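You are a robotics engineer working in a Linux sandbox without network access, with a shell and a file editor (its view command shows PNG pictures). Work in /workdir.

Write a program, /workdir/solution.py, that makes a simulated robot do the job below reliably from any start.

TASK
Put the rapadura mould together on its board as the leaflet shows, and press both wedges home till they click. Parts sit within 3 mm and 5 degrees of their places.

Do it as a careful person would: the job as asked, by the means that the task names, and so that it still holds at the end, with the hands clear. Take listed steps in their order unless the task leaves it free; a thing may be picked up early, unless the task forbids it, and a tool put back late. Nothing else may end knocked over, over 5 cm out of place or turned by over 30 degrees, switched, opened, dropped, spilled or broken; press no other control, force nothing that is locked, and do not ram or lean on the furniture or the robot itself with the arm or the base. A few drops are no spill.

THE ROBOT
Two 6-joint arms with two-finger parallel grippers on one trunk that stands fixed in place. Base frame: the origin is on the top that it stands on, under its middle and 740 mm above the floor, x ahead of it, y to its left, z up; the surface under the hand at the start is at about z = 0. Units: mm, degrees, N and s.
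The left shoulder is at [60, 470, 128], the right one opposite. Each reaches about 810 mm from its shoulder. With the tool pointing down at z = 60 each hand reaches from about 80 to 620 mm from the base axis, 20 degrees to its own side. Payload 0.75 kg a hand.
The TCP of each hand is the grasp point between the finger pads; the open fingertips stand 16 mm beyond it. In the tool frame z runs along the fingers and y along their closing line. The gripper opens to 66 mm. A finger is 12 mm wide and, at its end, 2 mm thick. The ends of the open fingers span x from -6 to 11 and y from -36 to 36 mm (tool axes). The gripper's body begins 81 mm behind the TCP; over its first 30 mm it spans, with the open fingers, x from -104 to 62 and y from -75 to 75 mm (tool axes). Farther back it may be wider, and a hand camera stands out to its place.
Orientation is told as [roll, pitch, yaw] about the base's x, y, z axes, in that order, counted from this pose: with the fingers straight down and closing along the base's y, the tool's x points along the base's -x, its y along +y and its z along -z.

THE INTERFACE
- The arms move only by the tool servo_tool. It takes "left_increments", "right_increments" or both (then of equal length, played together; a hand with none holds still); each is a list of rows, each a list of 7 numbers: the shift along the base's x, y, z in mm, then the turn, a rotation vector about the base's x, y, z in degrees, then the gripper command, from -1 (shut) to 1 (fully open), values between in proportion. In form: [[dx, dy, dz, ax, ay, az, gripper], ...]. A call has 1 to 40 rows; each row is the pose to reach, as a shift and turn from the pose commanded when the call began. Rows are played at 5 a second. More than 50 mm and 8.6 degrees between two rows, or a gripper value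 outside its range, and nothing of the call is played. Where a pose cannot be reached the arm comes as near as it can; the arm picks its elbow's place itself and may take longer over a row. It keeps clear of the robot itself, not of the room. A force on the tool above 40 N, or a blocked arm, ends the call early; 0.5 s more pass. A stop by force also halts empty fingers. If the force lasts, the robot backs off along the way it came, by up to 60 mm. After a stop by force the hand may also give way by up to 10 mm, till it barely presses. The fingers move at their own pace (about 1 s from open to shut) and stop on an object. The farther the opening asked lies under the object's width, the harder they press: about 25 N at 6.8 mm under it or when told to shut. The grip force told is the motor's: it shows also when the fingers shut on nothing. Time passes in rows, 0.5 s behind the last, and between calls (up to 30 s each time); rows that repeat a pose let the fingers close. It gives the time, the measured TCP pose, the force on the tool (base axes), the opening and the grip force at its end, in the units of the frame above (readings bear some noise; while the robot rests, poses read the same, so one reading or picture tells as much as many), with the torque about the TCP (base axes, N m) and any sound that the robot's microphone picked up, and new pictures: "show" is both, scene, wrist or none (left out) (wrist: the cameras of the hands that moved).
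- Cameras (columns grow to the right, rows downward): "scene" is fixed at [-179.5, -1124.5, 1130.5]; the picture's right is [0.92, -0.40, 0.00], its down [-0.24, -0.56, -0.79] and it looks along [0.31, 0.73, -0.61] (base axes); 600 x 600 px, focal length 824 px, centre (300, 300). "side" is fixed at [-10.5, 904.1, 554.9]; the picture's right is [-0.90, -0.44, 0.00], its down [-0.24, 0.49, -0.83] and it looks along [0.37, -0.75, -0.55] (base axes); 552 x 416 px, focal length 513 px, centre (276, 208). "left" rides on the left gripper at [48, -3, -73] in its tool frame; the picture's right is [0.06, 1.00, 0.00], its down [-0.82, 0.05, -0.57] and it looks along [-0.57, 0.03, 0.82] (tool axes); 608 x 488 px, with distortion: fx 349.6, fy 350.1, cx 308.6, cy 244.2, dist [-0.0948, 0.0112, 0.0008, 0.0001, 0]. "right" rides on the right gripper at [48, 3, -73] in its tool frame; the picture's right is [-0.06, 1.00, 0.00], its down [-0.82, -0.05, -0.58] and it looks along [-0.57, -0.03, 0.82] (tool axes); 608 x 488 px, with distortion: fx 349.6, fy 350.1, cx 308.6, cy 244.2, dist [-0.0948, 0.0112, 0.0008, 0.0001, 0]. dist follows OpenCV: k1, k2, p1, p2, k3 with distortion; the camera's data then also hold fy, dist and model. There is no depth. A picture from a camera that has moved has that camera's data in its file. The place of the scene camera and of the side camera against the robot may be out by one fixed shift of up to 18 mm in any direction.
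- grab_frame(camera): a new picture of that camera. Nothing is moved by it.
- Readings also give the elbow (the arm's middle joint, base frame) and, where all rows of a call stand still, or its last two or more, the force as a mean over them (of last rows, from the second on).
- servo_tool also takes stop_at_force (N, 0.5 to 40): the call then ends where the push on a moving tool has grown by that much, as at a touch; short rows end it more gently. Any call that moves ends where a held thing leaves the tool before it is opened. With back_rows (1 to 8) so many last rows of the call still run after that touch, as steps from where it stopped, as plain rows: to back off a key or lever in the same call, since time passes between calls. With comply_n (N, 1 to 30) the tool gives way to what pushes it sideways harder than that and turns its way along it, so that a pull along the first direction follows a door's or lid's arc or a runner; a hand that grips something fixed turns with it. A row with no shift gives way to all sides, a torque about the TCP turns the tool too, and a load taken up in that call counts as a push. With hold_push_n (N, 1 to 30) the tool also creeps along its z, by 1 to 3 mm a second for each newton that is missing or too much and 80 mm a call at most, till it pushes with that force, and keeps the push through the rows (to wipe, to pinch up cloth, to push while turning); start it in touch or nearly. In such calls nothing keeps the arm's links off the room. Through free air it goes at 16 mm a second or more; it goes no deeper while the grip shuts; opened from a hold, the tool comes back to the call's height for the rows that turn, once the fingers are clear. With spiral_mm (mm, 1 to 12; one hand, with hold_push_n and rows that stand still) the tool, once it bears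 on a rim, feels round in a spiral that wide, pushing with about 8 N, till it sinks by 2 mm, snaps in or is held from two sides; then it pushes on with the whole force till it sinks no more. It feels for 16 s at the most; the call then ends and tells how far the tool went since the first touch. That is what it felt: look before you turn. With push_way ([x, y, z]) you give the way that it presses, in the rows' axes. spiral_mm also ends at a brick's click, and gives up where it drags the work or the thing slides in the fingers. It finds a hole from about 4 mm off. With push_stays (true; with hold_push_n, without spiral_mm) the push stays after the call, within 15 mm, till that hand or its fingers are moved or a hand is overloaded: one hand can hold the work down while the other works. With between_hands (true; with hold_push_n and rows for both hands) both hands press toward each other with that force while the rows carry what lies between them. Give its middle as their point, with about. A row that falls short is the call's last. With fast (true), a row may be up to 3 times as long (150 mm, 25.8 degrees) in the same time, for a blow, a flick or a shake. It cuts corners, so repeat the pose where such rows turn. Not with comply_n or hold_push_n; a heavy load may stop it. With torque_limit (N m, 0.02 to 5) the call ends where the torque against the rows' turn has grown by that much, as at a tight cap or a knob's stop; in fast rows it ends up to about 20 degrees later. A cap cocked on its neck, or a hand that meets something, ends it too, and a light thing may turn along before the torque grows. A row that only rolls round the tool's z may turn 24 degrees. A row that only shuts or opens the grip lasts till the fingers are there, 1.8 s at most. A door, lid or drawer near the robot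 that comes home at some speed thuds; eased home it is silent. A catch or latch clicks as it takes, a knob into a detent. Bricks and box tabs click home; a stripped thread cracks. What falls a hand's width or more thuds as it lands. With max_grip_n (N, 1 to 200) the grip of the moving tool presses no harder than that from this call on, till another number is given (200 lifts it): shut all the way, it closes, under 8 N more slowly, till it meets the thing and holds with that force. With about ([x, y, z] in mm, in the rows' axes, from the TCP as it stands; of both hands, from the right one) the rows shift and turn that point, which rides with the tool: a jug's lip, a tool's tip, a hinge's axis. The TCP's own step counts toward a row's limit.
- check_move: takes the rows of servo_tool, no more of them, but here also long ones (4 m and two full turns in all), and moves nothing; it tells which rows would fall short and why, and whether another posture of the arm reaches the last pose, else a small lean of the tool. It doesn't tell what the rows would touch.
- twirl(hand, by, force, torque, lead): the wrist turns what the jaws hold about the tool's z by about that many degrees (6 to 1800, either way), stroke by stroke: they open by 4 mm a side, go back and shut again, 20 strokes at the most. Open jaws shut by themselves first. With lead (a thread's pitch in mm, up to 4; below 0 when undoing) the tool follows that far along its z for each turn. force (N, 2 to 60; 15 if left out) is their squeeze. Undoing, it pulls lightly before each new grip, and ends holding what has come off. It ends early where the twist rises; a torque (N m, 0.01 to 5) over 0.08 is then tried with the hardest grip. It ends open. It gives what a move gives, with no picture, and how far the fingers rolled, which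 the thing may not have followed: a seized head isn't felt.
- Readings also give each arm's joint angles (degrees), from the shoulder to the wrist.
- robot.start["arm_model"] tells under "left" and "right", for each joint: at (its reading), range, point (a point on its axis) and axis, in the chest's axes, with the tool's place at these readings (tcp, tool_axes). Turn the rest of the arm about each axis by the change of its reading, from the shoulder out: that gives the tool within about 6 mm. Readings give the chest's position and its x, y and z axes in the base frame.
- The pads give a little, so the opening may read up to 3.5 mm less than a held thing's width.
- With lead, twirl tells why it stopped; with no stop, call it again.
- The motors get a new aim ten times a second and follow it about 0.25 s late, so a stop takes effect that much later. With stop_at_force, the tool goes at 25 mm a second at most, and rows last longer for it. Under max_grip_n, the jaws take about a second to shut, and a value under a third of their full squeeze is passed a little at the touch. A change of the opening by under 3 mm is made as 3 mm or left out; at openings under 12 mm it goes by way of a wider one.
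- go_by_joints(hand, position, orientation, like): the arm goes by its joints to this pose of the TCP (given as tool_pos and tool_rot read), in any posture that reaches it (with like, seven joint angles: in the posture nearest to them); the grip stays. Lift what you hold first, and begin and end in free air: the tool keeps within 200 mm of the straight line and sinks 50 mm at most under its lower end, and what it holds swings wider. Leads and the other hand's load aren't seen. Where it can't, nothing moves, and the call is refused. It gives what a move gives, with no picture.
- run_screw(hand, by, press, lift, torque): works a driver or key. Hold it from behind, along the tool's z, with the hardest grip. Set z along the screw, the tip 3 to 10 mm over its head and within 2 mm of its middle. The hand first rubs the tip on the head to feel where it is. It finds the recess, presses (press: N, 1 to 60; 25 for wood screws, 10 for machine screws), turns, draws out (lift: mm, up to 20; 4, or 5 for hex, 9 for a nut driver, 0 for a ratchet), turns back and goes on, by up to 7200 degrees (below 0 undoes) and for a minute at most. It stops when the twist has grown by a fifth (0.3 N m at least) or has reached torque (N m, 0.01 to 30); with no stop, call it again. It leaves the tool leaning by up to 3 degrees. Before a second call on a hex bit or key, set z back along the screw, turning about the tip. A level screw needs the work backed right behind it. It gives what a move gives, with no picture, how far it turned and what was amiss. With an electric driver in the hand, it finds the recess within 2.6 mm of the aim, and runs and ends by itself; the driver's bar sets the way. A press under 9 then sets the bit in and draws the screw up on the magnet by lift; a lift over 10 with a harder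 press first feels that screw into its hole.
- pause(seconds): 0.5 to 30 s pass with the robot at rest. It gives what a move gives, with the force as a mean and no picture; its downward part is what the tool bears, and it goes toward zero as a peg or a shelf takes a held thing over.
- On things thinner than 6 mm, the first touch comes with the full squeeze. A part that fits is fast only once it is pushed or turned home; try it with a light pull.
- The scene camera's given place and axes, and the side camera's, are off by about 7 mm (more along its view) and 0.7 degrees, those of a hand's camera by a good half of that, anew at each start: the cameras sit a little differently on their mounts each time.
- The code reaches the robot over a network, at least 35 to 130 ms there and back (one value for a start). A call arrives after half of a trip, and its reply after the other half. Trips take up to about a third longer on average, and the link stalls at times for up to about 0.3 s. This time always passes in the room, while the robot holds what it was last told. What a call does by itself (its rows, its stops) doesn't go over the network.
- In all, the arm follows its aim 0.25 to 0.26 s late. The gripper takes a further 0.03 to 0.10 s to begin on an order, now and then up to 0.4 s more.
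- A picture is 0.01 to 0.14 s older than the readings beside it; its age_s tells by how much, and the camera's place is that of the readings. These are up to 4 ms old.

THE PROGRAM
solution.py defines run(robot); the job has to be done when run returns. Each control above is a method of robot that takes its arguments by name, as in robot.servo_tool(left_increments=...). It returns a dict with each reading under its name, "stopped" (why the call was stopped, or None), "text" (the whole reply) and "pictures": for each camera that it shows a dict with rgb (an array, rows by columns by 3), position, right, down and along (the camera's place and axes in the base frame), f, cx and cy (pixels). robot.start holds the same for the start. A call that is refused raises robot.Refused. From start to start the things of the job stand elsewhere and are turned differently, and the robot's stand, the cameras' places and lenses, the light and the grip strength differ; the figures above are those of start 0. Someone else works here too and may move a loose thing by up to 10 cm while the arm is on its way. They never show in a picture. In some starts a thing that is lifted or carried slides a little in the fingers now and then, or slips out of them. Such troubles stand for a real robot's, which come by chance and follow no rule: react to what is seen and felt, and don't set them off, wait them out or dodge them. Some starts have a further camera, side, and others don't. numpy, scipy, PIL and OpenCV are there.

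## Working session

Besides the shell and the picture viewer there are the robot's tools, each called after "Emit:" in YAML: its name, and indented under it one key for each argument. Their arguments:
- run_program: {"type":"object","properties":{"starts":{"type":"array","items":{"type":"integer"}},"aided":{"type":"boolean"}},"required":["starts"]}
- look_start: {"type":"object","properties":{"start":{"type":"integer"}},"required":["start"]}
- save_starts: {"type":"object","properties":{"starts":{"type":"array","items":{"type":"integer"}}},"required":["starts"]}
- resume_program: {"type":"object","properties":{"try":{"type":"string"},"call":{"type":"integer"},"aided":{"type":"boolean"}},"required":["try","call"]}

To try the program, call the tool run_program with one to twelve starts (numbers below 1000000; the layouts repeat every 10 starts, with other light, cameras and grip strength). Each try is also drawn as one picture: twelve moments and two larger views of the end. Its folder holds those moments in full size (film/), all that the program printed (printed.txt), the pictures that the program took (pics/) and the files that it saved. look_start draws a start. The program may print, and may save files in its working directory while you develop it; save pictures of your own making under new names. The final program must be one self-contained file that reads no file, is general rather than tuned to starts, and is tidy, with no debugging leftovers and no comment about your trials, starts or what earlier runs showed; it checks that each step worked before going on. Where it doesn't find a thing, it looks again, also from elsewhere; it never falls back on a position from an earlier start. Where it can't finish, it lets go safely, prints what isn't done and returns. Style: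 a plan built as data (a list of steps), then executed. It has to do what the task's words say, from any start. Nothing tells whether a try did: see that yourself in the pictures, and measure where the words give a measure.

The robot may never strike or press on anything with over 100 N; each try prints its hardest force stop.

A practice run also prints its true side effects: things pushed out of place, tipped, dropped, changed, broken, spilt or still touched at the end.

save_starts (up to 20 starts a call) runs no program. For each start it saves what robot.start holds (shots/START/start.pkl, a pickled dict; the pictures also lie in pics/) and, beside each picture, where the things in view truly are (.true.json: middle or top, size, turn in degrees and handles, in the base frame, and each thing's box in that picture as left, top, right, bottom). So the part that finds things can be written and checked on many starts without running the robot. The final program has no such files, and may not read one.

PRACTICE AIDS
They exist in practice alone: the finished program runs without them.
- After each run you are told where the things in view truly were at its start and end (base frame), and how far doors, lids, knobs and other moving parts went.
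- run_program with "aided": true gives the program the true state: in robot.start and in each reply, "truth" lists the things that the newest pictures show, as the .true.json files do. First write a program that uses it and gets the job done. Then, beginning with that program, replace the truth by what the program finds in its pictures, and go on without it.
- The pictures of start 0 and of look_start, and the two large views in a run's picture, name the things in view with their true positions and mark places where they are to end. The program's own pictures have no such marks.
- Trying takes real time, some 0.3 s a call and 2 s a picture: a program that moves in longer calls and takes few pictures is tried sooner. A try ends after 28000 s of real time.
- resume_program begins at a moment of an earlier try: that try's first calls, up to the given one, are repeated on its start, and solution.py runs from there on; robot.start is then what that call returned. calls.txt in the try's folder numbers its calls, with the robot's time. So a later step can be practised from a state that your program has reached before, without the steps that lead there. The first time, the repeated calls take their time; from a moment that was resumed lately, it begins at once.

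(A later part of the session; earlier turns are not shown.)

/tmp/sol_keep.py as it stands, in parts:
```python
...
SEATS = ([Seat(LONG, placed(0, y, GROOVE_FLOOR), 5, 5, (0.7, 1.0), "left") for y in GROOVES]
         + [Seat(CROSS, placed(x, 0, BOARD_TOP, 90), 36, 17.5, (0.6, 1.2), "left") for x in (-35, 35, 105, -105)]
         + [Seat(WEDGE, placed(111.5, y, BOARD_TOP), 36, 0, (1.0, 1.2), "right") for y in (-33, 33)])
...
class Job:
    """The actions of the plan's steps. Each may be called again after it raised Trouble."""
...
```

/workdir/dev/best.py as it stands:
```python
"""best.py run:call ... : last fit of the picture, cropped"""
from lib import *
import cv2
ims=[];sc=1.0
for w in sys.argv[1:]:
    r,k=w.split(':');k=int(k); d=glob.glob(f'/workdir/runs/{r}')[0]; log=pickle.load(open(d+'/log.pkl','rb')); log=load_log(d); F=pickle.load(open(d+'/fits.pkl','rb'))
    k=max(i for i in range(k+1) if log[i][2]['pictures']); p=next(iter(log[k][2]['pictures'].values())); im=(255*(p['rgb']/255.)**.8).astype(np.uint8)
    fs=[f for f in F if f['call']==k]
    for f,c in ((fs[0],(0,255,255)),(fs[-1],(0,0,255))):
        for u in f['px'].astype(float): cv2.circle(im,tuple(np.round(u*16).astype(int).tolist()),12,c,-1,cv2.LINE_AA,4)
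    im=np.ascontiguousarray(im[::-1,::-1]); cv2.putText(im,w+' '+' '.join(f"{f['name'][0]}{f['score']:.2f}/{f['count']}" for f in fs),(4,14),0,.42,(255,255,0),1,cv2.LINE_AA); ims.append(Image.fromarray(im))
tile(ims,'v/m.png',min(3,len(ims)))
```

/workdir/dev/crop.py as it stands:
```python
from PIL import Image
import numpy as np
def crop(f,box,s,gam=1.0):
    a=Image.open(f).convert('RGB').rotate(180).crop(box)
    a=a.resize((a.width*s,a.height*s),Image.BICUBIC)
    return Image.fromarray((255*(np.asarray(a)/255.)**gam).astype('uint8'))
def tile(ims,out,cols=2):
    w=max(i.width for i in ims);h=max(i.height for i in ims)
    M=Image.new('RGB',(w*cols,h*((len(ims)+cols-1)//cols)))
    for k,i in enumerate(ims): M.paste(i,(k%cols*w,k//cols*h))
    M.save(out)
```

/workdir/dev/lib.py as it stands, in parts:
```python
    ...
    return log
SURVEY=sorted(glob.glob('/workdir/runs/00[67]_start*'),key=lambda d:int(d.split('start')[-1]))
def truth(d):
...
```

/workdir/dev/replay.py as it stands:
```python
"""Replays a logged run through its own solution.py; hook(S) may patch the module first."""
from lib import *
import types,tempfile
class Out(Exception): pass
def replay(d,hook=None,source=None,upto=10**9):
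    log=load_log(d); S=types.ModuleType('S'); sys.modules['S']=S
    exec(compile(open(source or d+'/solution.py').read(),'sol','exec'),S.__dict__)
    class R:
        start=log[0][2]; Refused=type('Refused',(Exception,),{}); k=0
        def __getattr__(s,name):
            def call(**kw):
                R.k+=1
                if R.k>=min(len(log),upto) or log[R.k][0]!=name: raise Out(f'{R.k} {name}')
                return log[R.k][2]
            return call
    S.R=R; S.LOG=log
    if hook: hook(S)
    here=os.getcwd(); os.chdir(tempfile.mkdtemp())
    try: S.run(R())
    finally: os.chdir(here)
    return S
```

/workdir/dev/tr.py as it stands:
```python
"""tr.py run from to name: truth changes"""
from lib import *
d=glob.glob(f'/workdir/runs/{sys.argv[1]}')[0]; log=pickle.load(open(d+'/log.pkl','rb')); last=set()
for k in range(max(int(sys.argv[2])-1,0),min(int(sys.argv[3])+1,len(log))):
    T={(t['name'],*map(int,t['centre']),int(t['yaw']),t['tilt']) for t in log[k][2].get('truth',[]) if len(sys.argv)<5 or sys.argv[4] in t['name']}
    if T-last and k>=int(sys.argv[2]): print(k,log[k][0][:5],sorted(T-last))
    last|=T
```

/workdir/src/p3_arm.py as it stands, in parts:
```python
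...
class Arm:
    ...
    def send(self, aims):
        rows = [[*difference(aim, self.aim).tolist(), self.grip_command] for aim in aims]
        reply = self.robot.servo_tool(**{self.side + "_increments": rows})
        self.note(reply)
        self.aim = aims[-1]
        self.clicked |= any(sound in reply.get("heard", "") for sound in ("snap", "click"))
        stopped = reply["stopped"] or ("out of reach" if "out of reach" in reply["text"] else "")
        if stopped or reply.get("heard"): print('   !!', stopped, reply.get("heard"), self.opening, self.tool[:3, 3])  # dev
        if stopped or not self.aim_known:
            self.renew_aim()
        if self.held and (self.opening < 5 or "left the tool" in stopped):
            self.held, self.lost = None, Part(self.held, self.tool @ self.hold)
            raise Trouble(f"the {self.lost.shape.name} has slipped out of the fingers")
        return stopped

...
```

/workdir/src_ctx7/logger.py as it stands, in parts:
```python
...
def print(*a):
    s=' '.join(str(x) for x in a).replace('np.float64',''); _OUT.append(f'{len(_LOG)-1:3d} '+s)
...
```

View /workdir/v/m.png

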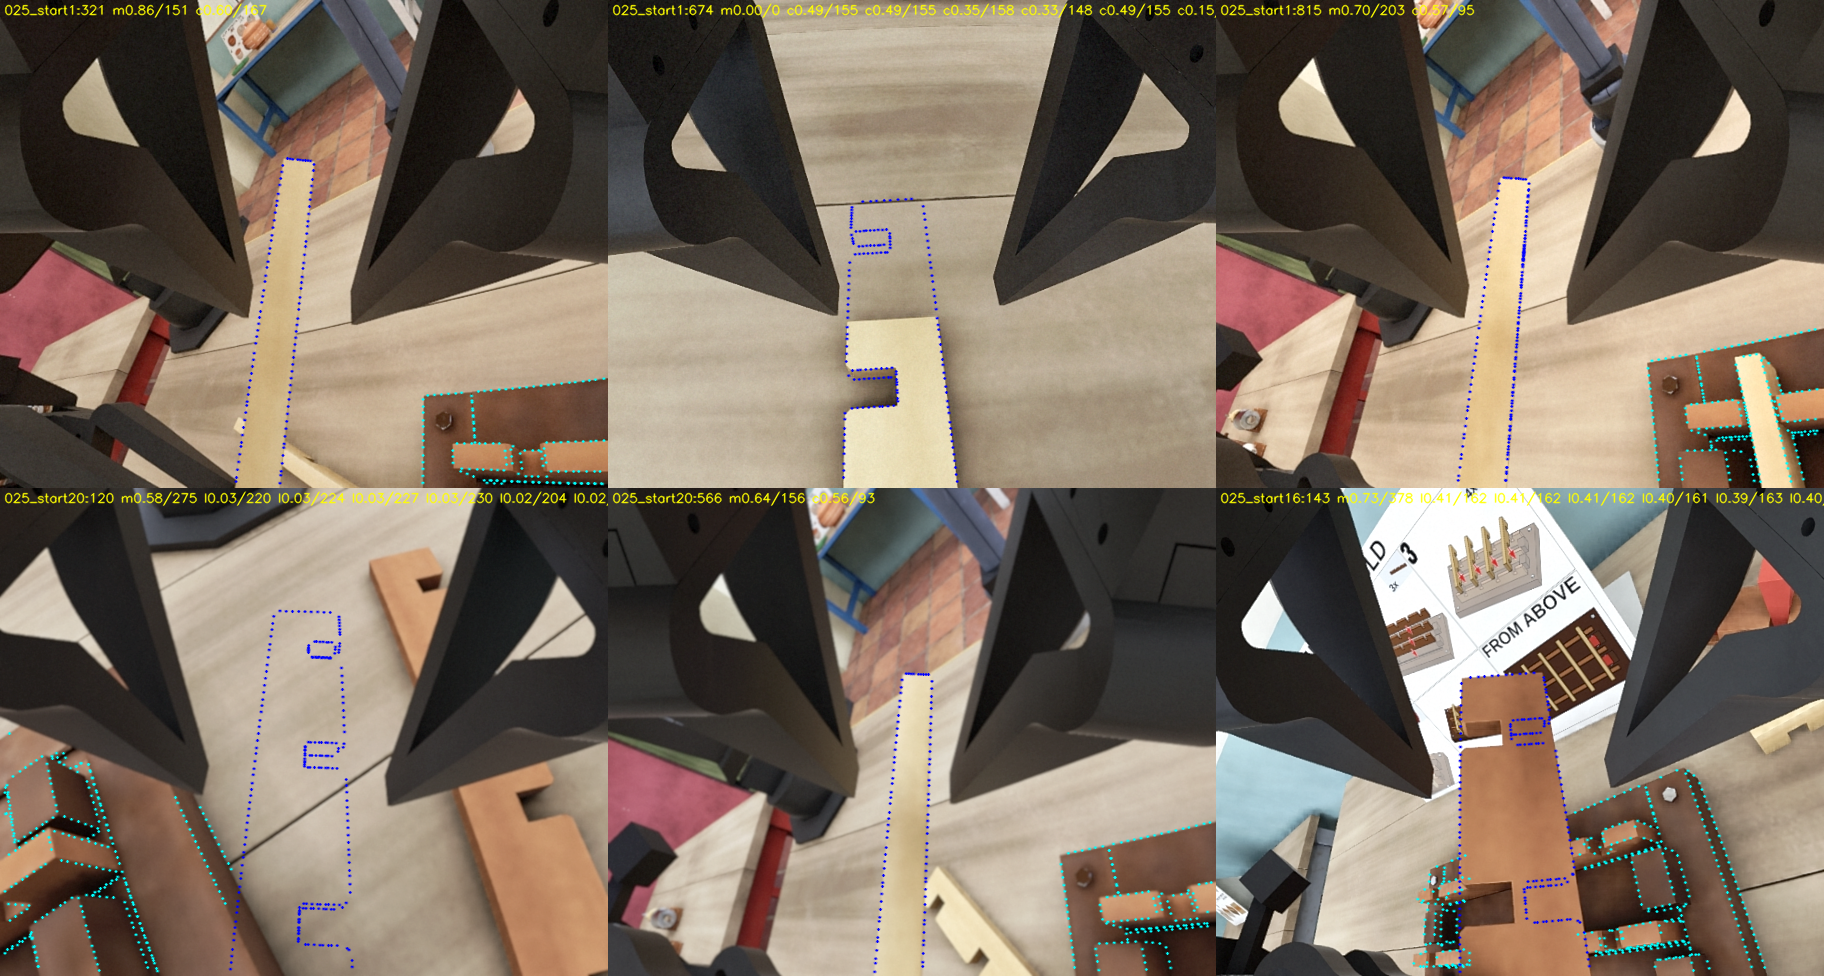

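```bash
cd /workdir; awk '$1>=528 && $1<=590' runs/025_start1/out.txt | cut -c1-150; cd dev; python3 tr.py 025_start1 530 590 "cross" | head -40;  python3 tr.py 025_start1 0 590 "long" | tail -12
```

```text
531    gripped 11.0 [1.2 1.1 1.6]
537       watch 0.74 125 [ 1.4 -0.4  0.1 -0.3 -0.2  0.1]
543       watch 0.84 150 [ 1.2 -0.1  0.9 -0.2 -0.1 -0.1]
543    line up 0.45 [-0.2  0.3 46.8  0.2  0.5 -0.1]
544    hover 0 2.33 [ 0.5 -1.1 23.8  0.6  0.1  0.1] [ 1.2 -1.7  2.6]
545    hover 0 1.42 [-0.1 -0.6 23.9  0.4  0.3  0.1] [-5.   8.8 -1.7]
546    hover 0 0.53 [-0.7  0.9 24.2  0.7  0.4 -0.3] [-2.2  3.7  1.3]
549       watch 0.9 109 [ 0.7 -0.1 -0.4 -0.1  0.1 -0.1]
549    peck  0 [ 1.6 -0.6 15.2  0.1 -0.2 -0.1] [-0.6 -0.6  3.2] 15.6
550    hover 1 3.06 [ 1.1 -0.9 31.8  0.9  0.4 -0.1] [ 0.   0.7 -4.6]
551    hover 1 0.6 [ 0.2  0.8 26.   0.9  0.4 -0.2] [-2.4  5.   0.6]
554       watch 0.91 111 [-0.2 -0.1  0.1 -0.1  0.1 -0.1]
554    peck  1 [ 1.8 -1.1 16.  -0.1 -0.4 -0.4] [-1.9  3.5  0.4] 16.6
555    hover -1 1.92 [-1.4 -0.3 30.   0.9  0.4 -0.1] [ 0.4 -2.1 -4.4]
556    hover -1 1.64 [-2.5  0.7 25.   0.9  0.4 -0.1] [-3.   6.  -0.4]
557    hover -1 0.6 [-1.6  0.4 25.1  0.6  0.6 -0.1] [-2.4  5.1 -0.3]
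560       watch 0.91 117 [-0.3 -0.2  0.3 -0.1 -0.   0. ]
560    peck  -1 [-0.2  0.1 18.1  0.1 -0.1 -0.2] [ 0.  -0.6  2.3] 18.2
561    hover 2 0.62 [ 1.1  1.3 31.9  1.2  0.8 -0.1] [ 5.3 -9.4  0.3]
564       watch 0.91 128 [ 0.2 -0.1  0.9 -0.3  0.1 -0. ]
564    peck  2 [ 2.2 -0.2 22.5  0.3  0.2 -0.4] [-0.8  1.4  0.8] 22.9
565    hover -2 3.52 [-0.8 -1.  23.6  0.4  0.1 -0.4] [-5.8  7.5 -1.5]
566    hover -2 2.41 [-1.5 -0.4 24.4  0.3  0.1 -0.3] [-5.8  8.8 -2.2]
567    hover -2 1.16 [-3.   0.4 24.6  0.5  0.4 -0.3] [-2.2  1.8  0.6]
568    hover -2 0.68 [-2.8  1.1 23.3  0.8  0.1  0.1] [ 1.3 -3.2  3.3]
571       watch 0.92 114 [-0.7 -0.1  1.1 -0.2  0.1  0.1]
571    peck  -2 [-2.2 -0.2 18.2  0.4 -0.3  0. ] [-1.8  2.9  6.5] 18.7
572    hover 3 1.72 [ 2.5  0.8 31.3  1.3  0.5 -0.5] [ 5.9 -9.   0.2]
573    hover 3 2.51 [ 3.3  0.  28.4  0.9  0.4 -0.4] [0.2 1.5 0.7]
574    hover 3 1.15 [ 2.1  0.3 26.2  0.8  0.5 -0.3] [-2.6  6.6 -0.6]
575    hover 3 2.09 [ 3.4 -0.1 25.1  0.6  0.3 -0.2] [-4.7  7.  -1.2]
576    hover 3 1.28 [ 3.2  0.6 23.9  0.7  0.3 -0.1] [-2.8  6.1 -0.4]
578       still 0.85 slid 0.95 [ 0.1 -0.  -1.4  0.  -0.2  0. ]
579       watch 0.9 117 [ 0.4 -0.1  1.8 -0.2  0.3 -0.1]
579    peck  3 [ 4.8 -0.  18.8  0.3  0.1 -0.3] [ 1.7 -3.5  7.6] 18.9
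580    hover -3 4.47 [-1.  -0.2 23.3  0.6 -0.1 -0.6] [-6.5  6.4 -2.1]
581    hover -3 4.11 [-1.2 -0.3 23.3  0.6 -0.1 -0.5] [-3.5  2.6 -0.3]
582    hover -3 3.8 [-1.3 -0.3 23.3  0.5  0.1 -0.3] [-2.9  2.5  0.4]
583    hover -3 2.89 [-2.  -0.4 23.5  0.4 -0.1 -0.3] [-6.4  9.2 -1.1]
584    hover -3 2.6 [-2.1 -0.2 23.6  0.4  0.  -0.3] [-7.3  7.8 -1.4]
586       still 0.84 slid 0.95 [ 0.2 -0.  -1.8 -0.  -0.5  0. ]
587       watch 0.88 119 [-0.3 -0.2  1.7 -0.2  0.2 -0.1]
587    peck  -3 [-0.5 -0.1 18.2  0.3 -0.4 -0.2] [ 1.3 -4.7  3.9] 18.9
587 lay cross slat 3 into its notches: TROUBLE the cross slat does not go into its seat
587 recover
531 servo [('cross slat', 286, -80, 18, -1, 1)]
532 servo [('cross slat', 287, -82, 46, -1, 0)]
533 servo [('cross slat', 279, -67, 146, 0, 0)]
534 servo [('cross slat', 371, 45, 138, 0, 0)]
536 servo [('cross slat', 371, 45, 136, 0, 0)]
538 servo [('cross slat', 367, 49, 88, 0, 0)]
539 servo [('cross slat', 368, 48, 95, 0, 0)]
540 servo [('cross slat', 369, 49, 92, 0, 1)]
541 servo [('cross slat', 370, 46, 95, 0, 1)]
543 grab_ [('cross slat', 370, 46, 96, 0, 1)]
544 servo [('cross slat', 369, 48, 72, 0, 1)]
545 servo [('cross slat', 370, 47, 72, 0, 1)]
546 servo [('cross slat', 371, 46, 72, 0, 1)]
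547 servo [('cross slat', 370, 47, 64, 0, 1)]
550 servo [('cross slat', 370, 47, 81, 0, 2)]
551 servo [('cross slat', 371, 46, 75, 0, 2)]
552 servo [('cross slat', 369, 47, 65, 0, 0)]
555 servo [('cross slat', 370, 116, 48, 0, 0), ('cross slat', 370, 185, 48, -180, 0), ('cross slat', 372, 47, 79, 0, 1)]
556 servo [('cross slat', 373, 46, 74, 0, 1)]
558 servo [('cross slat', 371, 46, 66, 0, 1)]
561 servo [('cross slat', 369, 45, 80, 0, 2)]
562 servo [('cross slat', 369, 46, 70, -1, 1)]
565 servo [('cross slat', 372, 47, 72, 0, 1)]
566 servo [('cross slat', 371, 116, 48, 0, 0), ('cross slat', 372, 46, 72, 0, 1)]
567 servo [('cross slat', 371, 185, 48, -180, 0), ('cross slat', 374, 46, 73, 0, 1)]
568 servo [('cross slat', 374, 45, 71, 0, 1)]
569 servo [('cross slat', 373, 46, 66, 0, 1)]
572 servo [('cross slat', 368, 46, 79, 0, 2)]
573 servo [('cross slat', 367, 46, 76, 0, 1)]
574 servo [('cross slat', 369, 46, 73, 0, 1)]
575 servo [('cross slat', 367, 46, 72, 0, 1)]
576 servo [('cross slat', 368, 46, 71, 0, 1)]
577 servo [('cross slat', 366, 46, 66, 0, 1)]
580 servo [('cross slat', 370, 185, 48, 180, 0), ('cross slat', 372, 47, 70, -1, 1)]
581 servo [('cross slat', 371, 185, 48, 180, 0)]
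582 servo [('cross slat', 372, 47, 70, 0, 1)]
583 servo [('cross slat', 373, 46, 71, 0, 1)]
585 servo [('cross slat', 372, 46, 65, 0, 1)]
586 grab_ [('cross slat', 371, 46, 65, 0, 1)]
588 servo [('cross slat', 371, 46, 64, 0, 1)]
399 servo [('long slat', 436, 150, 46, -90, 0)]
402 servo [('long slat', 303, 150, 46, -90, 0), ('long slat', 435, 150, 46, -90, 0)]
479 servo [('long slat', 303, 151, 46, -90, 0), ('long slat', 435, 150, 46, -90, 1)]
482 servo [('long slat', 304, 151, 46, -90, 0), ('long slat', 370, 151, 46, -90, 0), ('long slat', 435, 151, 46, -90, 0)]
555 servo [('long slat', 305, 151, 46, -90, 3), ('long slat', 436, 151, 46, -90, 0)]
565 servo [('long slat', 371, 151, 46, -90, 2)]
572 servo [('long slat', 435, 151, 46, -90, 2)]
575 servo [('long slat', 303, 151, 46, -90, 1)]
580 servo [('long slat', 305, 151, 46, -90, 2)]
581 servo [('long slat', 370, 151, 46, -90, 1)]
583 servo [('long slat', 305, 151, 46, -90, 4)]
584 servo [('long slat', 306, 151, 46, -90, 5), ('long slat', 371, 151, 46, -90, 0), ('long slat', 437, 150, 46, -90, 0)]
```

```bash
cd /workdir; for s in 24; do echo == $s; grep -E "TROUBLE|relay|fallen\?|slide |aside|!!|confirm|found|stage|chose" runs/025_start$s/out.txt | cut -c1-190 | head -60; done; cd dev; python3 tr.py 025_start24 0 600 "cross" | head -30
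```

```text
== 24
 15   found wedge [((471.0), (-9.0), (37.0), -107), ((456.0), (-61.0), (37.0), -108)]
 19   found cross slat [((393.0), (-196.0), (18.0), 108), ((273.0), (-156.0), (18.0), 95), ((170.0), (-99.0), (18.0), 109), ((100.0), (-73.0), (18.0), 88)]
 22   found long slat [((378.0), (452.0), (20.0), 2), ((340.0), (542.0), (20.0), 11), ((326.0), (356.0), (21.0), 5)]
 22   chose [325.5 355.7  20.5] [ -3.    0.   36.2   0.   -0.  180. ] 0.7
 48   chose [377.9 451.9  20.5] [ 3.   0.  36.2  0.   0.   0. ] 0.7
 58    !! None thud 45.5 [375.  426.3 134.7]
 58 stand long slat 2 in its groove: TROUBLE forced drop
 88      fallen? 0.65 955 [372.  442.3  21.9] up [-0.0, 0.0, 1.0]
 90   found long slat [((372.0), (442.0), (20.0), -1), ((341.0), (544.0), (21.0), 11)]
 90   chose [371.9 442.4  20.5] [ 3.   0.  36.2  0.   0.   0. ] 0.7
114   chose [341.1 543.6  20.5] [ 3.   0.  36.2  0.   0.   0. ] 0.6
137   chose [ 272.9 -156.1   18. ] [38.2  0.  32.6  0.  15.   0. ] 5.6
172   stage [ 392.8 -196.5   18. ] [290. -80.   0.] 180.0 [-36.    0.   33.7   0.   -0.  180. ] 4.098272175619813
192   chose [290.1 -78.8  18. ] [ 31.3   0.   34.   12.6  -0.  179.6] 4.2
204 lay cross slat 2 into its notches: TROUBLE forced drop
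237      fallen? 0.83 472 [293.  -96.1   6. ] up [0.0, 1.0, -0.01]
237      fallen? 0.49 190 [ 99.3 -66.4  18.6] up [-0.01, -0.58, 0.82]
237      fallen? 0.83 325 [168.1 -96.5  18.9] up [0.0, 0.01, 1.0]
242   found cross slat [((293.0), (-96.0), (6.0), -175), ((168.0), (-97.0), (18.0), 109), ((99.0), (-71.0), (18.0), 88)]
242   stage [167.9 -96.6  18. ] [ 290. -170.    0.] 180.0 [-36.    0.   33.7   0.   -0.  180. ] 3.9901493381640805
275      fallen? 0.71 598 [ 98.4 -71.1  19. ] up [0.01, -0.01, 1.0]
277   found cross slat [((293.0), (-96.0), (6.0), -175), ((98.0), (-71.0), (18.0), 88), ((290.0), (-168.0), (18.0), 0)]
291      fallen? 0.57 542 [ 98.6 -72.   18.4] up [-0.01, -0.01, 1.0]
295   found cross slat [((293.0), (-96.0), (6.0), -175), ((290.0), (-168.0), (18.0), 0), ((98.0), (-71.0), (18.0), 88)]
295 lay cross slat 2 into its notches: TROUBLE no cross slat can be taken
329      fallen? 0.78 596 [ 289.8 -168.1   17.7] up [-0.0, -0.01, 1.0]
333   found cross slat [((293.0), (-96.0), (6.0), -175), ((290.0), (-168.0), (18.0), 0), ((98.0), (-71.0), (18.0), 88)]
333   stage [ 289.8 -168.2   18. ] [ 290. -170.    0.] 0.0 [36.   0.  33.7  0.   0.   0. ] 3.6363355596074696
363      fallen? 0.62 597 [ 99.1 -72.4  21.3] up [0.01, -0.0, 1.0]
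367   found cross slat [((293.0), (-96.0), (6.0), -175), ((289.0), (-168.0), (18.0), 0), ((98.0), (-70.0), (18.0), 88)]
381      fallen? 0.81 595 [ 290.  -167.8   17.9] up [-0.0, -0.0, 1.0]
385   found cross slat [((293.0), (-96.0), (6.0), -175), ((290.0), (-168.0), (18.0), 0), ((98.0), (-71.0), (18.0), 88)]
385 lay cross slat 2 into its notches: TROUBLE no cross slat can be taken
419      fallen? 0.79 598 [ 289.7 -167.6   17.6] up [-0.0, -0.01, 1.0]
423   found cross slat [((293.0), (-96.0), (6.0), -175), ((290.0), (-168.0), (18.0), 0), ((98.0), (-71.0), (18.0), 88)]
423   stage [ 289.7 -167.8   18. ] [ 290. -170.    0.] 0.0 [36.   0.  33.7  0.   0.   0. ] 3.6372453327336256
453      fallen? 0.53 551 [ 99.3 -72.3  22.1] up [-0.0, -0.0, 1.0]
457   found cross slat [((293.0), (-96.0), (6.0), -175), ((289.0), (-168.0), (18.0), 0), ((98.0), (-70.0), (18.0), 88)]
471      fallen? 0.8 596 [ 289.1 -168.2   17.7] up [-0.0, -0.0, 1.0]
475   found cross slat [((293.0), (-96.0), (6.0), -175), ((289.0), (-168.0), (18.0), 0), ((98.0), (-71.0), (18.0), 88)]
475 lay cross slat 2 into its notches: TROUBLE no cross slat can be taken
509      fallen? 0.79 600 [ 289.1 -168.    17.7] up [-0.0, -0.0, 1.0]
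513   found cross slat [((293.0), (-96.0), (6.0), -175), ((289.0), (-168.0), (18.0), 0), ((98.0), (-70.0), (18.0), 88)]
513   stage [ 289.  -168.1   18. ] [ 290. -170.    0.] 0.0 [36.   0.  33.7  0.   0.   0. ] 3.637189391074642
544      fallen? 0.6 602 [ 99.  -71.9  21.4] up [-0.01, 0.0, 1.0]
548   found cross slat [((293.0), (-96.0), (6.0), -175), ((289.0), (-169.0), (18.0), 0), ((98.0), (-70.0), (18.0), 88)]
562      fallen? 0.8 591 [ 289.4 -169.1   17.9] up [-0.0, -0.0, 1.0]
566   found cross slat [((293.0), (-96.0), (6.0), -175), ((289.0), (-169.0), (18.0), 0), ((98.0), (-70.0), (18.0), 88)]
566 lay cross slat 2 into its notches: TROUBLE no cross slat can be taken
596      fallen? 0.73 604 [ 289.4 -169.3   18.2] up [-0.0, -0.01, 1.0]
596      fallen? 0.54 161 [ 98.9 -38.7  16.9] up [0.01, -0.58, 0.81]
600   found cross slat [((293.0), (-96.0), (6.0), -175), ((289.0), (-170.0), (18.0), 0), ((98.0), (-70.0), (18.0), 88)]
600   stage [ 289.4 -169.5   18. ] [ 290. -170.    0.] 0.0 [36.   0.  33.7  0.   0.   0. ] 3.638019363512076
630      fallen? 0.56 545 [ 97.7 -70.5  20. ] up [-0.0, -0.02, 1.0]
634   found cross slat [((293.0), (-96.0), (6.0), -175), ((290.0), (-169.0), (18.0), 0), ((98.0), (-70.0), (18.0), 88)]
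648      fallen? 0.8 596 [ 290.1 -168.9   17.9] up [-0.0, -0.01, 1.0]
652   found cross slat [((293.0), (-96.0), (6.0), -175), ((290.0), (-169.0), (18.0), 0), ((98.0), (-70.0), (18.0), 88)]
652 lay cross slat 2 into its notches: TROUBLE no cross slat can be taken
0 start [('cross slat', 98, -71, 18, -92, 0), ('cross slat', 168, -96, 18, -71, 0), ('cross slat', 272, -154, 18, -85, 0), ('cross slat', 392, -194, 18, -72, 0)]
149 servo [('cross slat', 272, -154, 18, -85, 1)]
150 servo [('cross slat', 273, -154, 40, -85, 1)]
151 servo [('cross slat', 267, -136, 137, -84, 1)]
152 servo [('cross slat', 319, 187, 130, -180, 1)]
154 servo [('cross slat', 318, 187, 129, -180, 1)]
156 servo [('cross slat', 320, 186, 90, -180, 1)]
157 servo [('cross slat', 319, 186, 89, 180, 1)]
158 servo [('cross slat', 320, 187, 91, -180, 1)]
161 servo [('cross slat', 320, 185, 71, 180, 1)]
162 servo [('cross slat', 319, 186, 60, -180, 1)]
165 servo [('cross slat', 319, 185, 48, -180, 1)]
167 servo [('cross slat', 319, 185, 48, -180, 0)]
181 servo [('cross slat', 392, -193, 18, -73, 0)]
182 servo [('cross slat', 393, -193, 38, -73, 0)]
183 servo [('cross slat', 393, -193, 137, -73, 0)]
184 servo [('cross slat', 290, -79, 137, 0, 1)]
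186 servo [('cross slat', 289, -79, 30, 0, 1)]
187 servo [('cross slat', 288, -79, 29, 0, 0)]
188 servo [('cross slat', 288, -78, 18, 0, 0)]
189 servo [('cross slat', 288, -79, 18, 0, 0)]
200 servo [('cross slat', 288, -78, 19, 0, 0)]
201 servo [('cross slat', 289, -79, 42, 0, 0)]
202 servo [('cross slat', 282, -60, 139, 0, 0)]
203 servo [('cross slat', 296, 7, 139, 0, 0)]
204 servo [('cross slat', 293, -96, 6, 5, 90)]
251 servo [('cross slat', 168, -96, 38, -71, 0)]
252 servo [('cross slat', 168, -96, 139, -72, 0)]
253 servo [('cross slat', 287, -170, 135, 0, 1)]
255 servo [('cross slat', 289, -168, 28, 0, 1)]
```

```bash
cd /workdir; grep -A1 -H "left the tool" runs/0[12]*_start*/out.txt | grep -v '^--' | sed -e 's/runs\///; s/\/out.txt//; s/stopped in row//; s/: the held thing left the tool; the commanded pose is now the measured one//; s/TROUBLE//; s/has slipped out of the fingers//' | paste - - | cut -c1-170; for r in 018 019 020 021 022 023; do echo $r $(ls -d runs/${r}_start* | wc -l) $(grep -l "forced drop" runs/${r}_start*/out.txt | wc -l); done
```

```text
015_start20: 88    !!  3 (left hand) None 0.0 [303.8 146.2  72.6]	015_start20- 88 seat a long slat:  the long slat 
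015_start29:170    !!  4 (left hand) None 0.0 [ 210.9 -106.    57.9]	015_start29-170 seat a cross slat:  the cross slat 
016_start39:193    !!  6 (right hand) None 0.0 [464.5 -90.3 131.6]	016_start39-193 seat a cross slat:  the cross slat 
016_start41: 80    !!  3 (left hand) None 0.0 [306.  148.8  75.5]	016_start41- 80 seat a long slat:  the long slat 
016_start43:104    !!  4 (left hand) None 0.0 [322.5 343.3 106.4]	016_start43-104 seat a long slat:  the long slat 
017_start55: 34    !!  4 (left hand) None 0.0 [324.7 374.4 108.3]	017_start55- 34  the long slat 
017_start55:122    !!  4 (left hand) None 0.0 [240.6 -96.4  62.1]	017_start55-122  the cross slat 
018_start30: 81    !!  4 (left hand) None 0.0 [446.8 538.6 106.4]	018_start30- 81 stand long slat 3 in its groove:  the long slat 
018_start63:103    !!  3 (left hand) None 0.0 [323.8 347.2  89.4]	018_start63-103 stand long slat 3 in its groove:  the long slat 
018_start64: 34    !!  6 (left hand) None 0.0 [325.4 355.3 134.5]	018_start64- 34 stand long slat 1 in its groove:  the long slat 
020_start43: 62    !!  6 (left hand) None 0.0 [437.9 537.2 136.9]	020_start43- 62 stand long slat 2 in its groove:  the long slat 
020_start43:347    !!  5 (right hand) None 0.0 [329.1 -76.8  54.4]	020_start43-347 lay cross slat 3 into its notches:  the cross slat 
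020_start64:198    !!  7 (right hand) None 0.0 [ 178.1 -135.2  155.2]	020_start64-198 lay cross slat 3 into its notches:  the cross slat 
020_start64:322    !!  4 (right hand) None 0.0 [339.7 -75.5  52.2]	020_start64-322 lay cross slat 4 into its notches:  the cross slat 
020_start66: 82    !!  4 (left hand) None 0.0 [368.6 444.1 101.6]	020_start66- 82 stand long slat 3 in its groove:  the long slat 
023_start64: 61    !!  6 (left hand) None 0.0 [379.1 453.2 136.9]	023_start64- 61 stand long slat 2 in its groove:  the long slat 
023_start64:450    !!  4 (right hand) None 0.0 [ 411.3 -154.1   44.4]	023_start64-450 lay cross slat 4 into its notches:  the cross slat 
023_start79:206    !!  2 (left hand) None 0.0 [256.  -76.9  68.5]	023_start79-206 lay cross slat 3 into its notches:  the cross slat 
023_start80:139    !!  7 (left hand) None 0.0 [ 349.2 -101.9  157.5]	023_start80-139 lay cross slat 2 into its notches:  the cross slat 
024_start0:663    !!  1 (right hand) None 0.0 [322.6 -55.7  49.1]	024_start0-663 press wedge 2 home:  the wedge 
025_start0:417    !!  5 (right hand) None 0.0 [ 416.5 -161.7  128.1]	025_start0-417 lay cross slat 3 into its notches:  the cross slat 
025_start1:203    !!  5 (left hand) None 0.0 [ 192.  -114.6  119.9]	025_start1-203 lay cross slat 1 into its notches:  the cross slat 
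025_start13:228    !!  5 (right hand) None 0.0 [ 459.  -176.9  129.9]	025_start13-228 lay cross slat 3 into its notches:  the cross slat 
025_start20:235    !!  4 (left hand) None 0.0 [ 281.9 -117.5   63.2]	025_start20-235 lay cross slat 1 into its notches:  the cross slat 
025_start20:368    !!  8 (left hand) None 0.0 [ 354.  -110.6  201.4]	025_start20-368 lay cross slat 1 into its notches:  the cross slat 
025_start9:569    !!  6 (left hand) None 0.0 [468.4 105.3 119.4]	025_start9-569 press wedge 2 home:  the wedge 
018 12 0
019 12 0
020 10 0
021 0 0
022 0 0
023 10 0ls: cannot access 'runs/021_start*': No such file or directory
grep: runs/021_start*/out.txt: No such file or directory
ls: cannot access 'runs/022_start*': No such file or directory
grep: runs/022_start*/out.txt: No such file or directory
```

```bash
cd /workdir; for s in 8 0; do echo == $s; grep -E "TROUBLE|relay|fallen\?|slide |aside|!!|confirm|found|stage" runs/025_start$s/out.txt | cut -c1-190 | tail -22; done; echo == 20; grep -E "TROUBLE|relay|fallen\?|slide |aside|!!|confirm|found|stage" runs/025_start20/out.txt | cut -c1-190 | tail -22;
```

```text
== 8
745   slide [503.7 -35.3  21.1] [-49.8 -41.8   0. ]
768      fallen? 0.79 247 [503.4 -35.8  10.4] up [1.0, -0.02, -0.0]
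768   found wedge [((503.0), (-36.0), (10.0), -115)]
768   slide [503.3 -35.9  21.1] [-49.8 -41.8   0. ]
790      fallen? 0.78 245 [503.3 -35.7  10.3] up [1.0, -0.02, 0.0]
790   found wedge [((503.0), (-36.0), (10.0), -117)]
790   slide [503.2 -35.9  21. ] [-49.8 -41.8   0. ]
809      fallen? 0.79 243 [503.2 -35.9  10.4] up [1.0, -0.02, 0.0]
809   found wedge [((503.0), (-36.0), (10.0), -119)]
809 press wedge 2 home: TROUBLE no wedge can be taken
839      fallen? 0.71 279 [503.3 -35.6  10.4] up [1.0, 0.02, 0.01]
839   found wedge [((503.0), (-36.0), (10.0), 86)]
839   slide [503.3 -35.4  21.1] [-49.8 -41.8   0. ]
862      fallen? 0.79 248 [503.2 -36.   10.3] up [1.0, -0.02, 0.0]
862   found wedge [((503.0), (-36.0), (10.0), -120)]
862   slide [503.1 -36.2  21. ] [-49.8 -41.8   0. ]
882      fallen? 0.79 246 [502.8 -36.3  10.5] up [1.0, -0.02, -0.0]
882   found wedge [((503.0), (-36.0), (10.0), -114)]
882   slide [502.7 -36.5  21.1] [-49.8 -41.8   0. ]
903      fallen? 0.78 247 [502.6 -36.6  10.4] up [1.0, -0.02, -0.0]
903   found wedge [((503.0), (-37.0), (10.0), -109)]
903 press wedge 2 home: TROUBLE no wedge can be taken
== 0
478      confirm 0.63 95 [ 0.3  1.1  1.3  0.6  0.1 -0.2]
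511   relay right [ 310.5 -108.4   16.9] [([36.0, -0.0, 4.0], [0.0, 0.0, 1.0]), ([-36.0, 0.0, 34.0], [0.0, 0.0, -1.0])]
517      confirm 0.82 216 [-0.2  0.1 -4.5 -1.2 -1.8 -0.2]
530      confirm 0.87 87 [-3.8  1.1 -0.5 -0.5 -0.6  0.4]
533      confirm 0.86 93 [ 0.3  0.2 -0.2  0.3  0.4 -0.1]
585 press wedge 1 home: TROUBLE forced drop
624      fallen? 0.68 222 [ 497.5 -150.8   37.4] up [-0.06, 0.01, 1.0]
624      fallen? 0.85 230 [573.7 -25.5  15.3] up [-0.0, 1.0, -0.0]
624   found wedge [((498.0), (-149.0), (37.0), -85), ((574.0), (-26.0), (15.0), -133)]
661    !! None snap 28.8 [335.6  34.5  86.9]
665   slide [573.6 -25.5  30.3] [-11.3 -64.    0. ]
665 press wedge 2 home: TROUBLE no fingertip gets at [574. -26.  30.]
683   slide [573.6 -25.5  30.3] [-11.3 -64.    0. ]
683 press wedge 2 home: TROUBLE no fingertip gets at [574. -26.  30.]
701   slide [573.6 -25.5  30.3] [-11.3 -64.    0. ]
701 press wedge 2 home: TROUBLE no fingertip gets at [574. -26.  30.]
719   slide [573.6 -25.5  30.3] [-11.3 -64.    0. ]
719 press wedge 2 home: TROUBLE no fingertip gets at [574. -26.  30.]
737   slide [573.6 -25.5  30.3] [-11.3 -64.    0. ]
737 press wedge 2 home: TROUBLE no fingertip gets at [574. -26.  30.]
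755   slide [573.6 -25.5  30.3] [-11.3 -64.    0. ]
755 press wedge 2 home: TROUBLE no fingertip gets at [574. -26.  30.]
== 20
842      fallen? 0.36 133 [518.3  65.6  24.7] up [0.77, -0.29, 0.56]
851   found wedge [((496.0), (-144.0), (37.0), -86)]
878    !! None snap 28.8 [336.3  36.6  87.4]
895      fallen? 0.41 174 [504.1  60.3  30.8] up [0.72, 0.29, -0.63]
917      fallen? 0.8 128 [513.6  73.6   3.7] up [-0.98, -0.01, 0.19]
917   found wedge [((514.0), (74.0), (4.0), -58)]
917   slide [512.5  75.3  14.2] [  6.1 -34.5   0. ]
937      fallen? 0.83 276 [516.2  69.    3.7] up [-0.98, 0.0, 0.2]
937   found wedge [((516.0), (69.0), (4.0), -55)]
937   slide [514.9  70.8  14.2] [  3.5 -19.7   0. ]
957      fallen? 0.8 276 [517.5  66.6   3.8] up [-0.98, 0.0, 0.2]
957   found wedge [((518.0), (67.0), (4.0), -55)]
957   aside left [517.5  66.6   3.8] 39
963      confirm 0.86 77 [ 0.  -0.1  0.2  0.   0.1 -0.5]
968      confirm 0.86 74 [-0.5  0.1  0.3  0.   0.1 -0.4]
987   relay left [292.3 422.9  10.7] [([-3.0, 0.0, 3.0], [0.8, 0.0, 0.6]), ([7.0, -0.0, 57.0], [-0.4, 0.0, -0.9])]
993      confirm 0.81 60 [ 8.4 -1.9  0.8  0.  -6.6  0.2]
995      confirm 0.86 68 [ 1.4 -0.2 -0.8 -0.  -3.3 -0.4]
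1011      confirm 0.89 69 [-1.8  0.4  0.3  0.1 -0.   0.3]
1016      confirm 0.84 73 [ 0.3  0.1  0.3  0.2 -0.1 -0. ]
1021      confirm 0.86 73 [ 0.3 -0.2 -0.1 -0.1 -0.1 -0.3]
1046    !! None snap 28.8 [401.5  33.6  86.7]
```

```bash
cd /workdir; python3 dev/best.py 025_start8:742 025_start8:744 025_start8:748 025_start20:917 025_start20:921 025_start0:620; cd dev; python3 tr.py 025_start8 500 770 wedge | tail -20
```

```text
511 servo [('wedge', 507, -34, 11, -28, 90)]
563 servo [('wedge', 503, -35, 11, -27, 90)]
584 servo [('wedge', 503, -36, 11, -27, 90)]
754 servo [('wedge', 502, -36, 11, 1, 90)]
```

View /workdir/v/m.png

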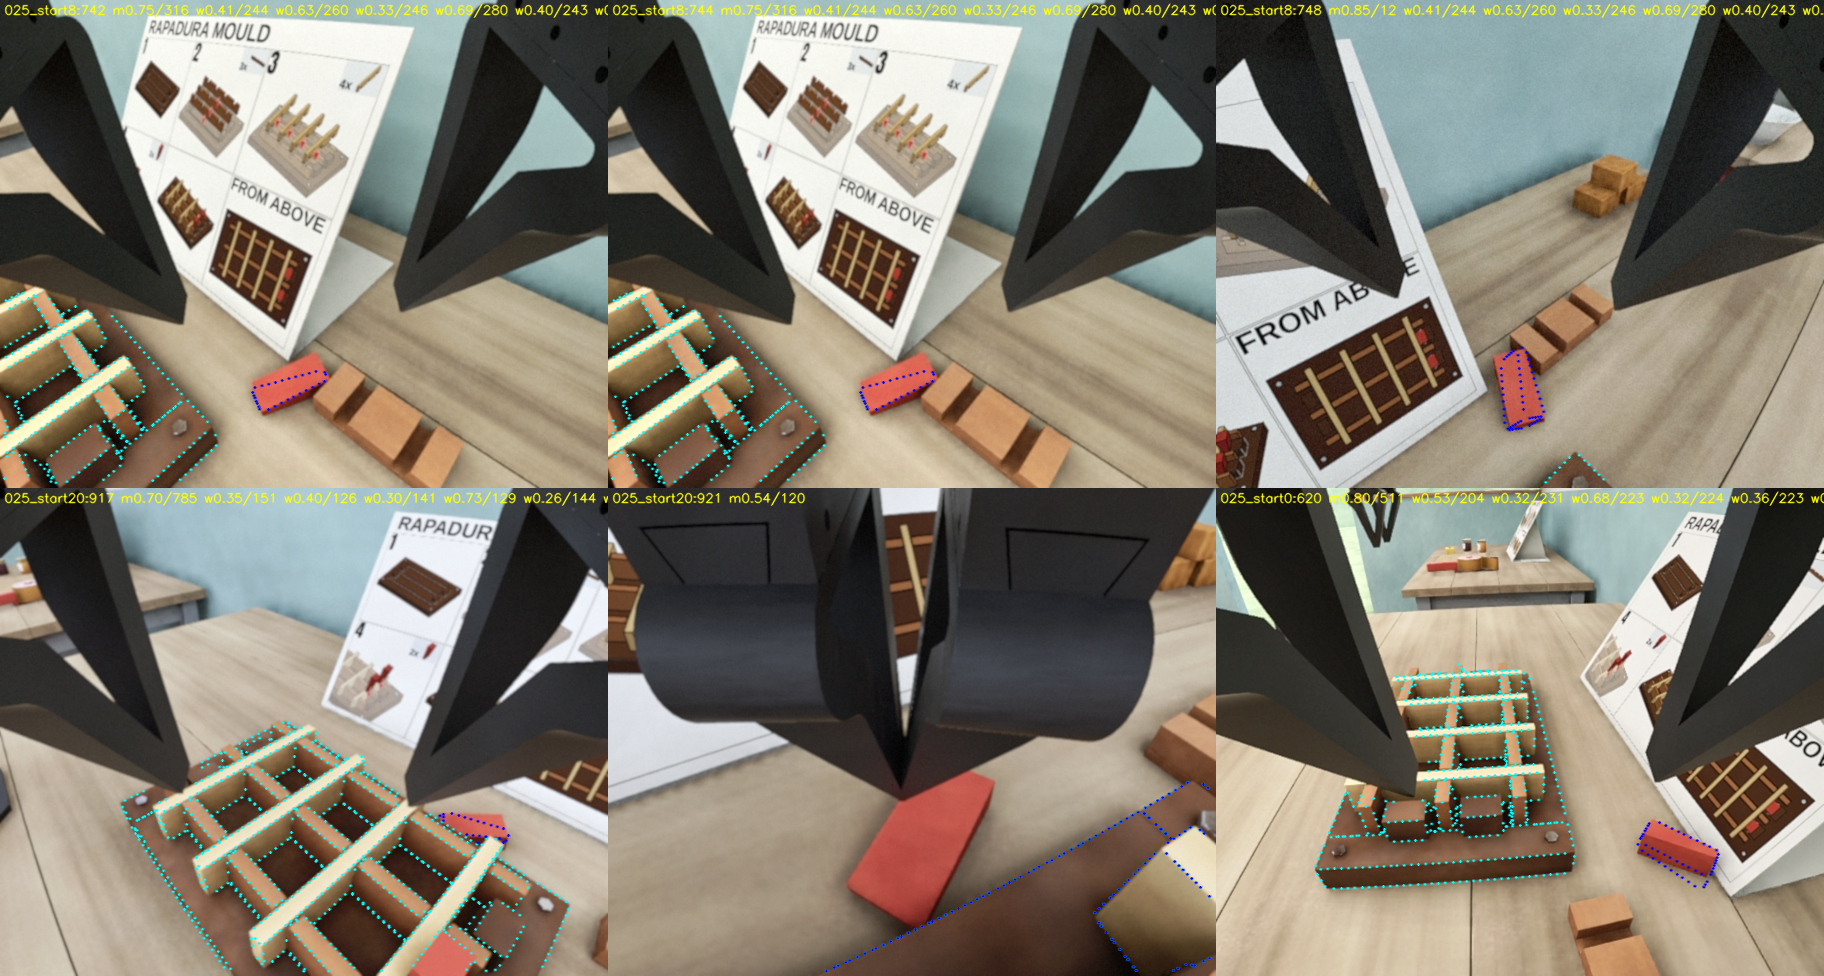

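```bash
cd /workdir/dev; cat > t_gr.py <<'E'
"""t_gr.py run upto: pickles the scene state at the first put_aside"""
from replay import *
run=sys.argv[1]
def hook(S):
    def pa(self,part):
        sc=self.scene
        pickle.dump(dict(part=part.place,name=part.shape.name,state=sc.estimate.state,joints={s:a.joints for s,a in sc.arms.items()},pockets=[p.frame for p in sc.pockets],filled=[S.SEATS.index(s) for s in sc.filled],loose=[(p.shape.name,p.place) for p in sc.loose if p is not part],start=S.LOG[0][2]),open('/workdir/dev/stuck_'+run+'.pkl','wb'))
        print('saved',S.R.k); os._exit(0)
    S.Job.put_aside=pa
    S.print=lambda *a:None
replay('/workdir/runs/'+run,hook)
E
(python3 -u t_gr.py 025_start8 &  python3 -u t_gr.py 025_start20; wait) 2>&1 | tail -3; cat lib.py | head -40
```

```text
saved 460
saved 917
import sys,pickle,json,glob,os,time
import numpy as np
from PIL import Image
sys.path.insert(0,'/workdir/dev')
from crop import tile
np.set_printoptions(suppress=True,linewidth=220,precision=2)
def src(*names):
    return ''.join(open(f'/workdir/src/{n}.py').read() for n in names)
def load_log(d):
    log=pickle.load(open(d+'/log.pkl','rb'))
    files={c:sorted(glob.glob(f'{d}/pics/*_{c}.png'),key=lambda f:int(f.split('/')[-1].split('_')[0])) for c in ('left','right','scene','side')}
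    for k,(name,kw,o) in enumerate(log):
        for cam,p in o['pictures'].items():
            if not files[cam]: continue
            f=files[cam].pop(0); p['file']=f; p['rgb']=np.asarray(Image.open(f).convert('RGB'))
            assert np.allclose(json.load(open(f.replace('.png','.json')))['position'],p['position']),f
    return log
SURVEY=sorted(glob.glob('/workdir/runs/00[67]_start*'),key=lambda d:int(d.split('start')[-1]))
def truth(d):
    k=int(d.split('start')[-1])%10
    out={}
    for f in glob.glob(f'/workdir/shots/{k}/pics/*.true.json')+glob.glob(f'/workdir/shots/{k+10}/pics/*.true.json'):
        for t in json.load(open(f))['things']: out[(t['name'],*t['centre'])]=t
    return list(out.values())

def draw(view,items,scale=1.,gam=.7,text='',mask=True):
    import cv2
    im=(255*(view.rgb/255.)**gam).astype(np.uint8)
    if mask: im[cv2.morphologyEx(view.clear,cv2.MORPH_GRADIENT,np.ones((2,2),np.uint8))>0]=(255,0,255)
    im=cv2.resize(im,None,fx=scale,fy=scale,interpolation=cv2.INTER_CUBIC)
    for k,(shape,T) in enumerate(items):
        P,_=view.edge_points(shape,T,items[:k]+items[k+1:],gap=5)
        for u in view.project(P@T[:3,:3].T+T[:3,3]): cv2.circle(im,tuple(np.round(((u+.5)*scale-.5)*16).astype(int).tolist()),10,(0,255,255),-1,cv2.LINE_AA,4)
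    im=np.ascontiguousarray(im[::-1,::-1]); cv2.putText(im,text,(4,14),0,.45,(255,255,0),1,cv2.LINE_AA)
    return Image.fromarray(im)
```

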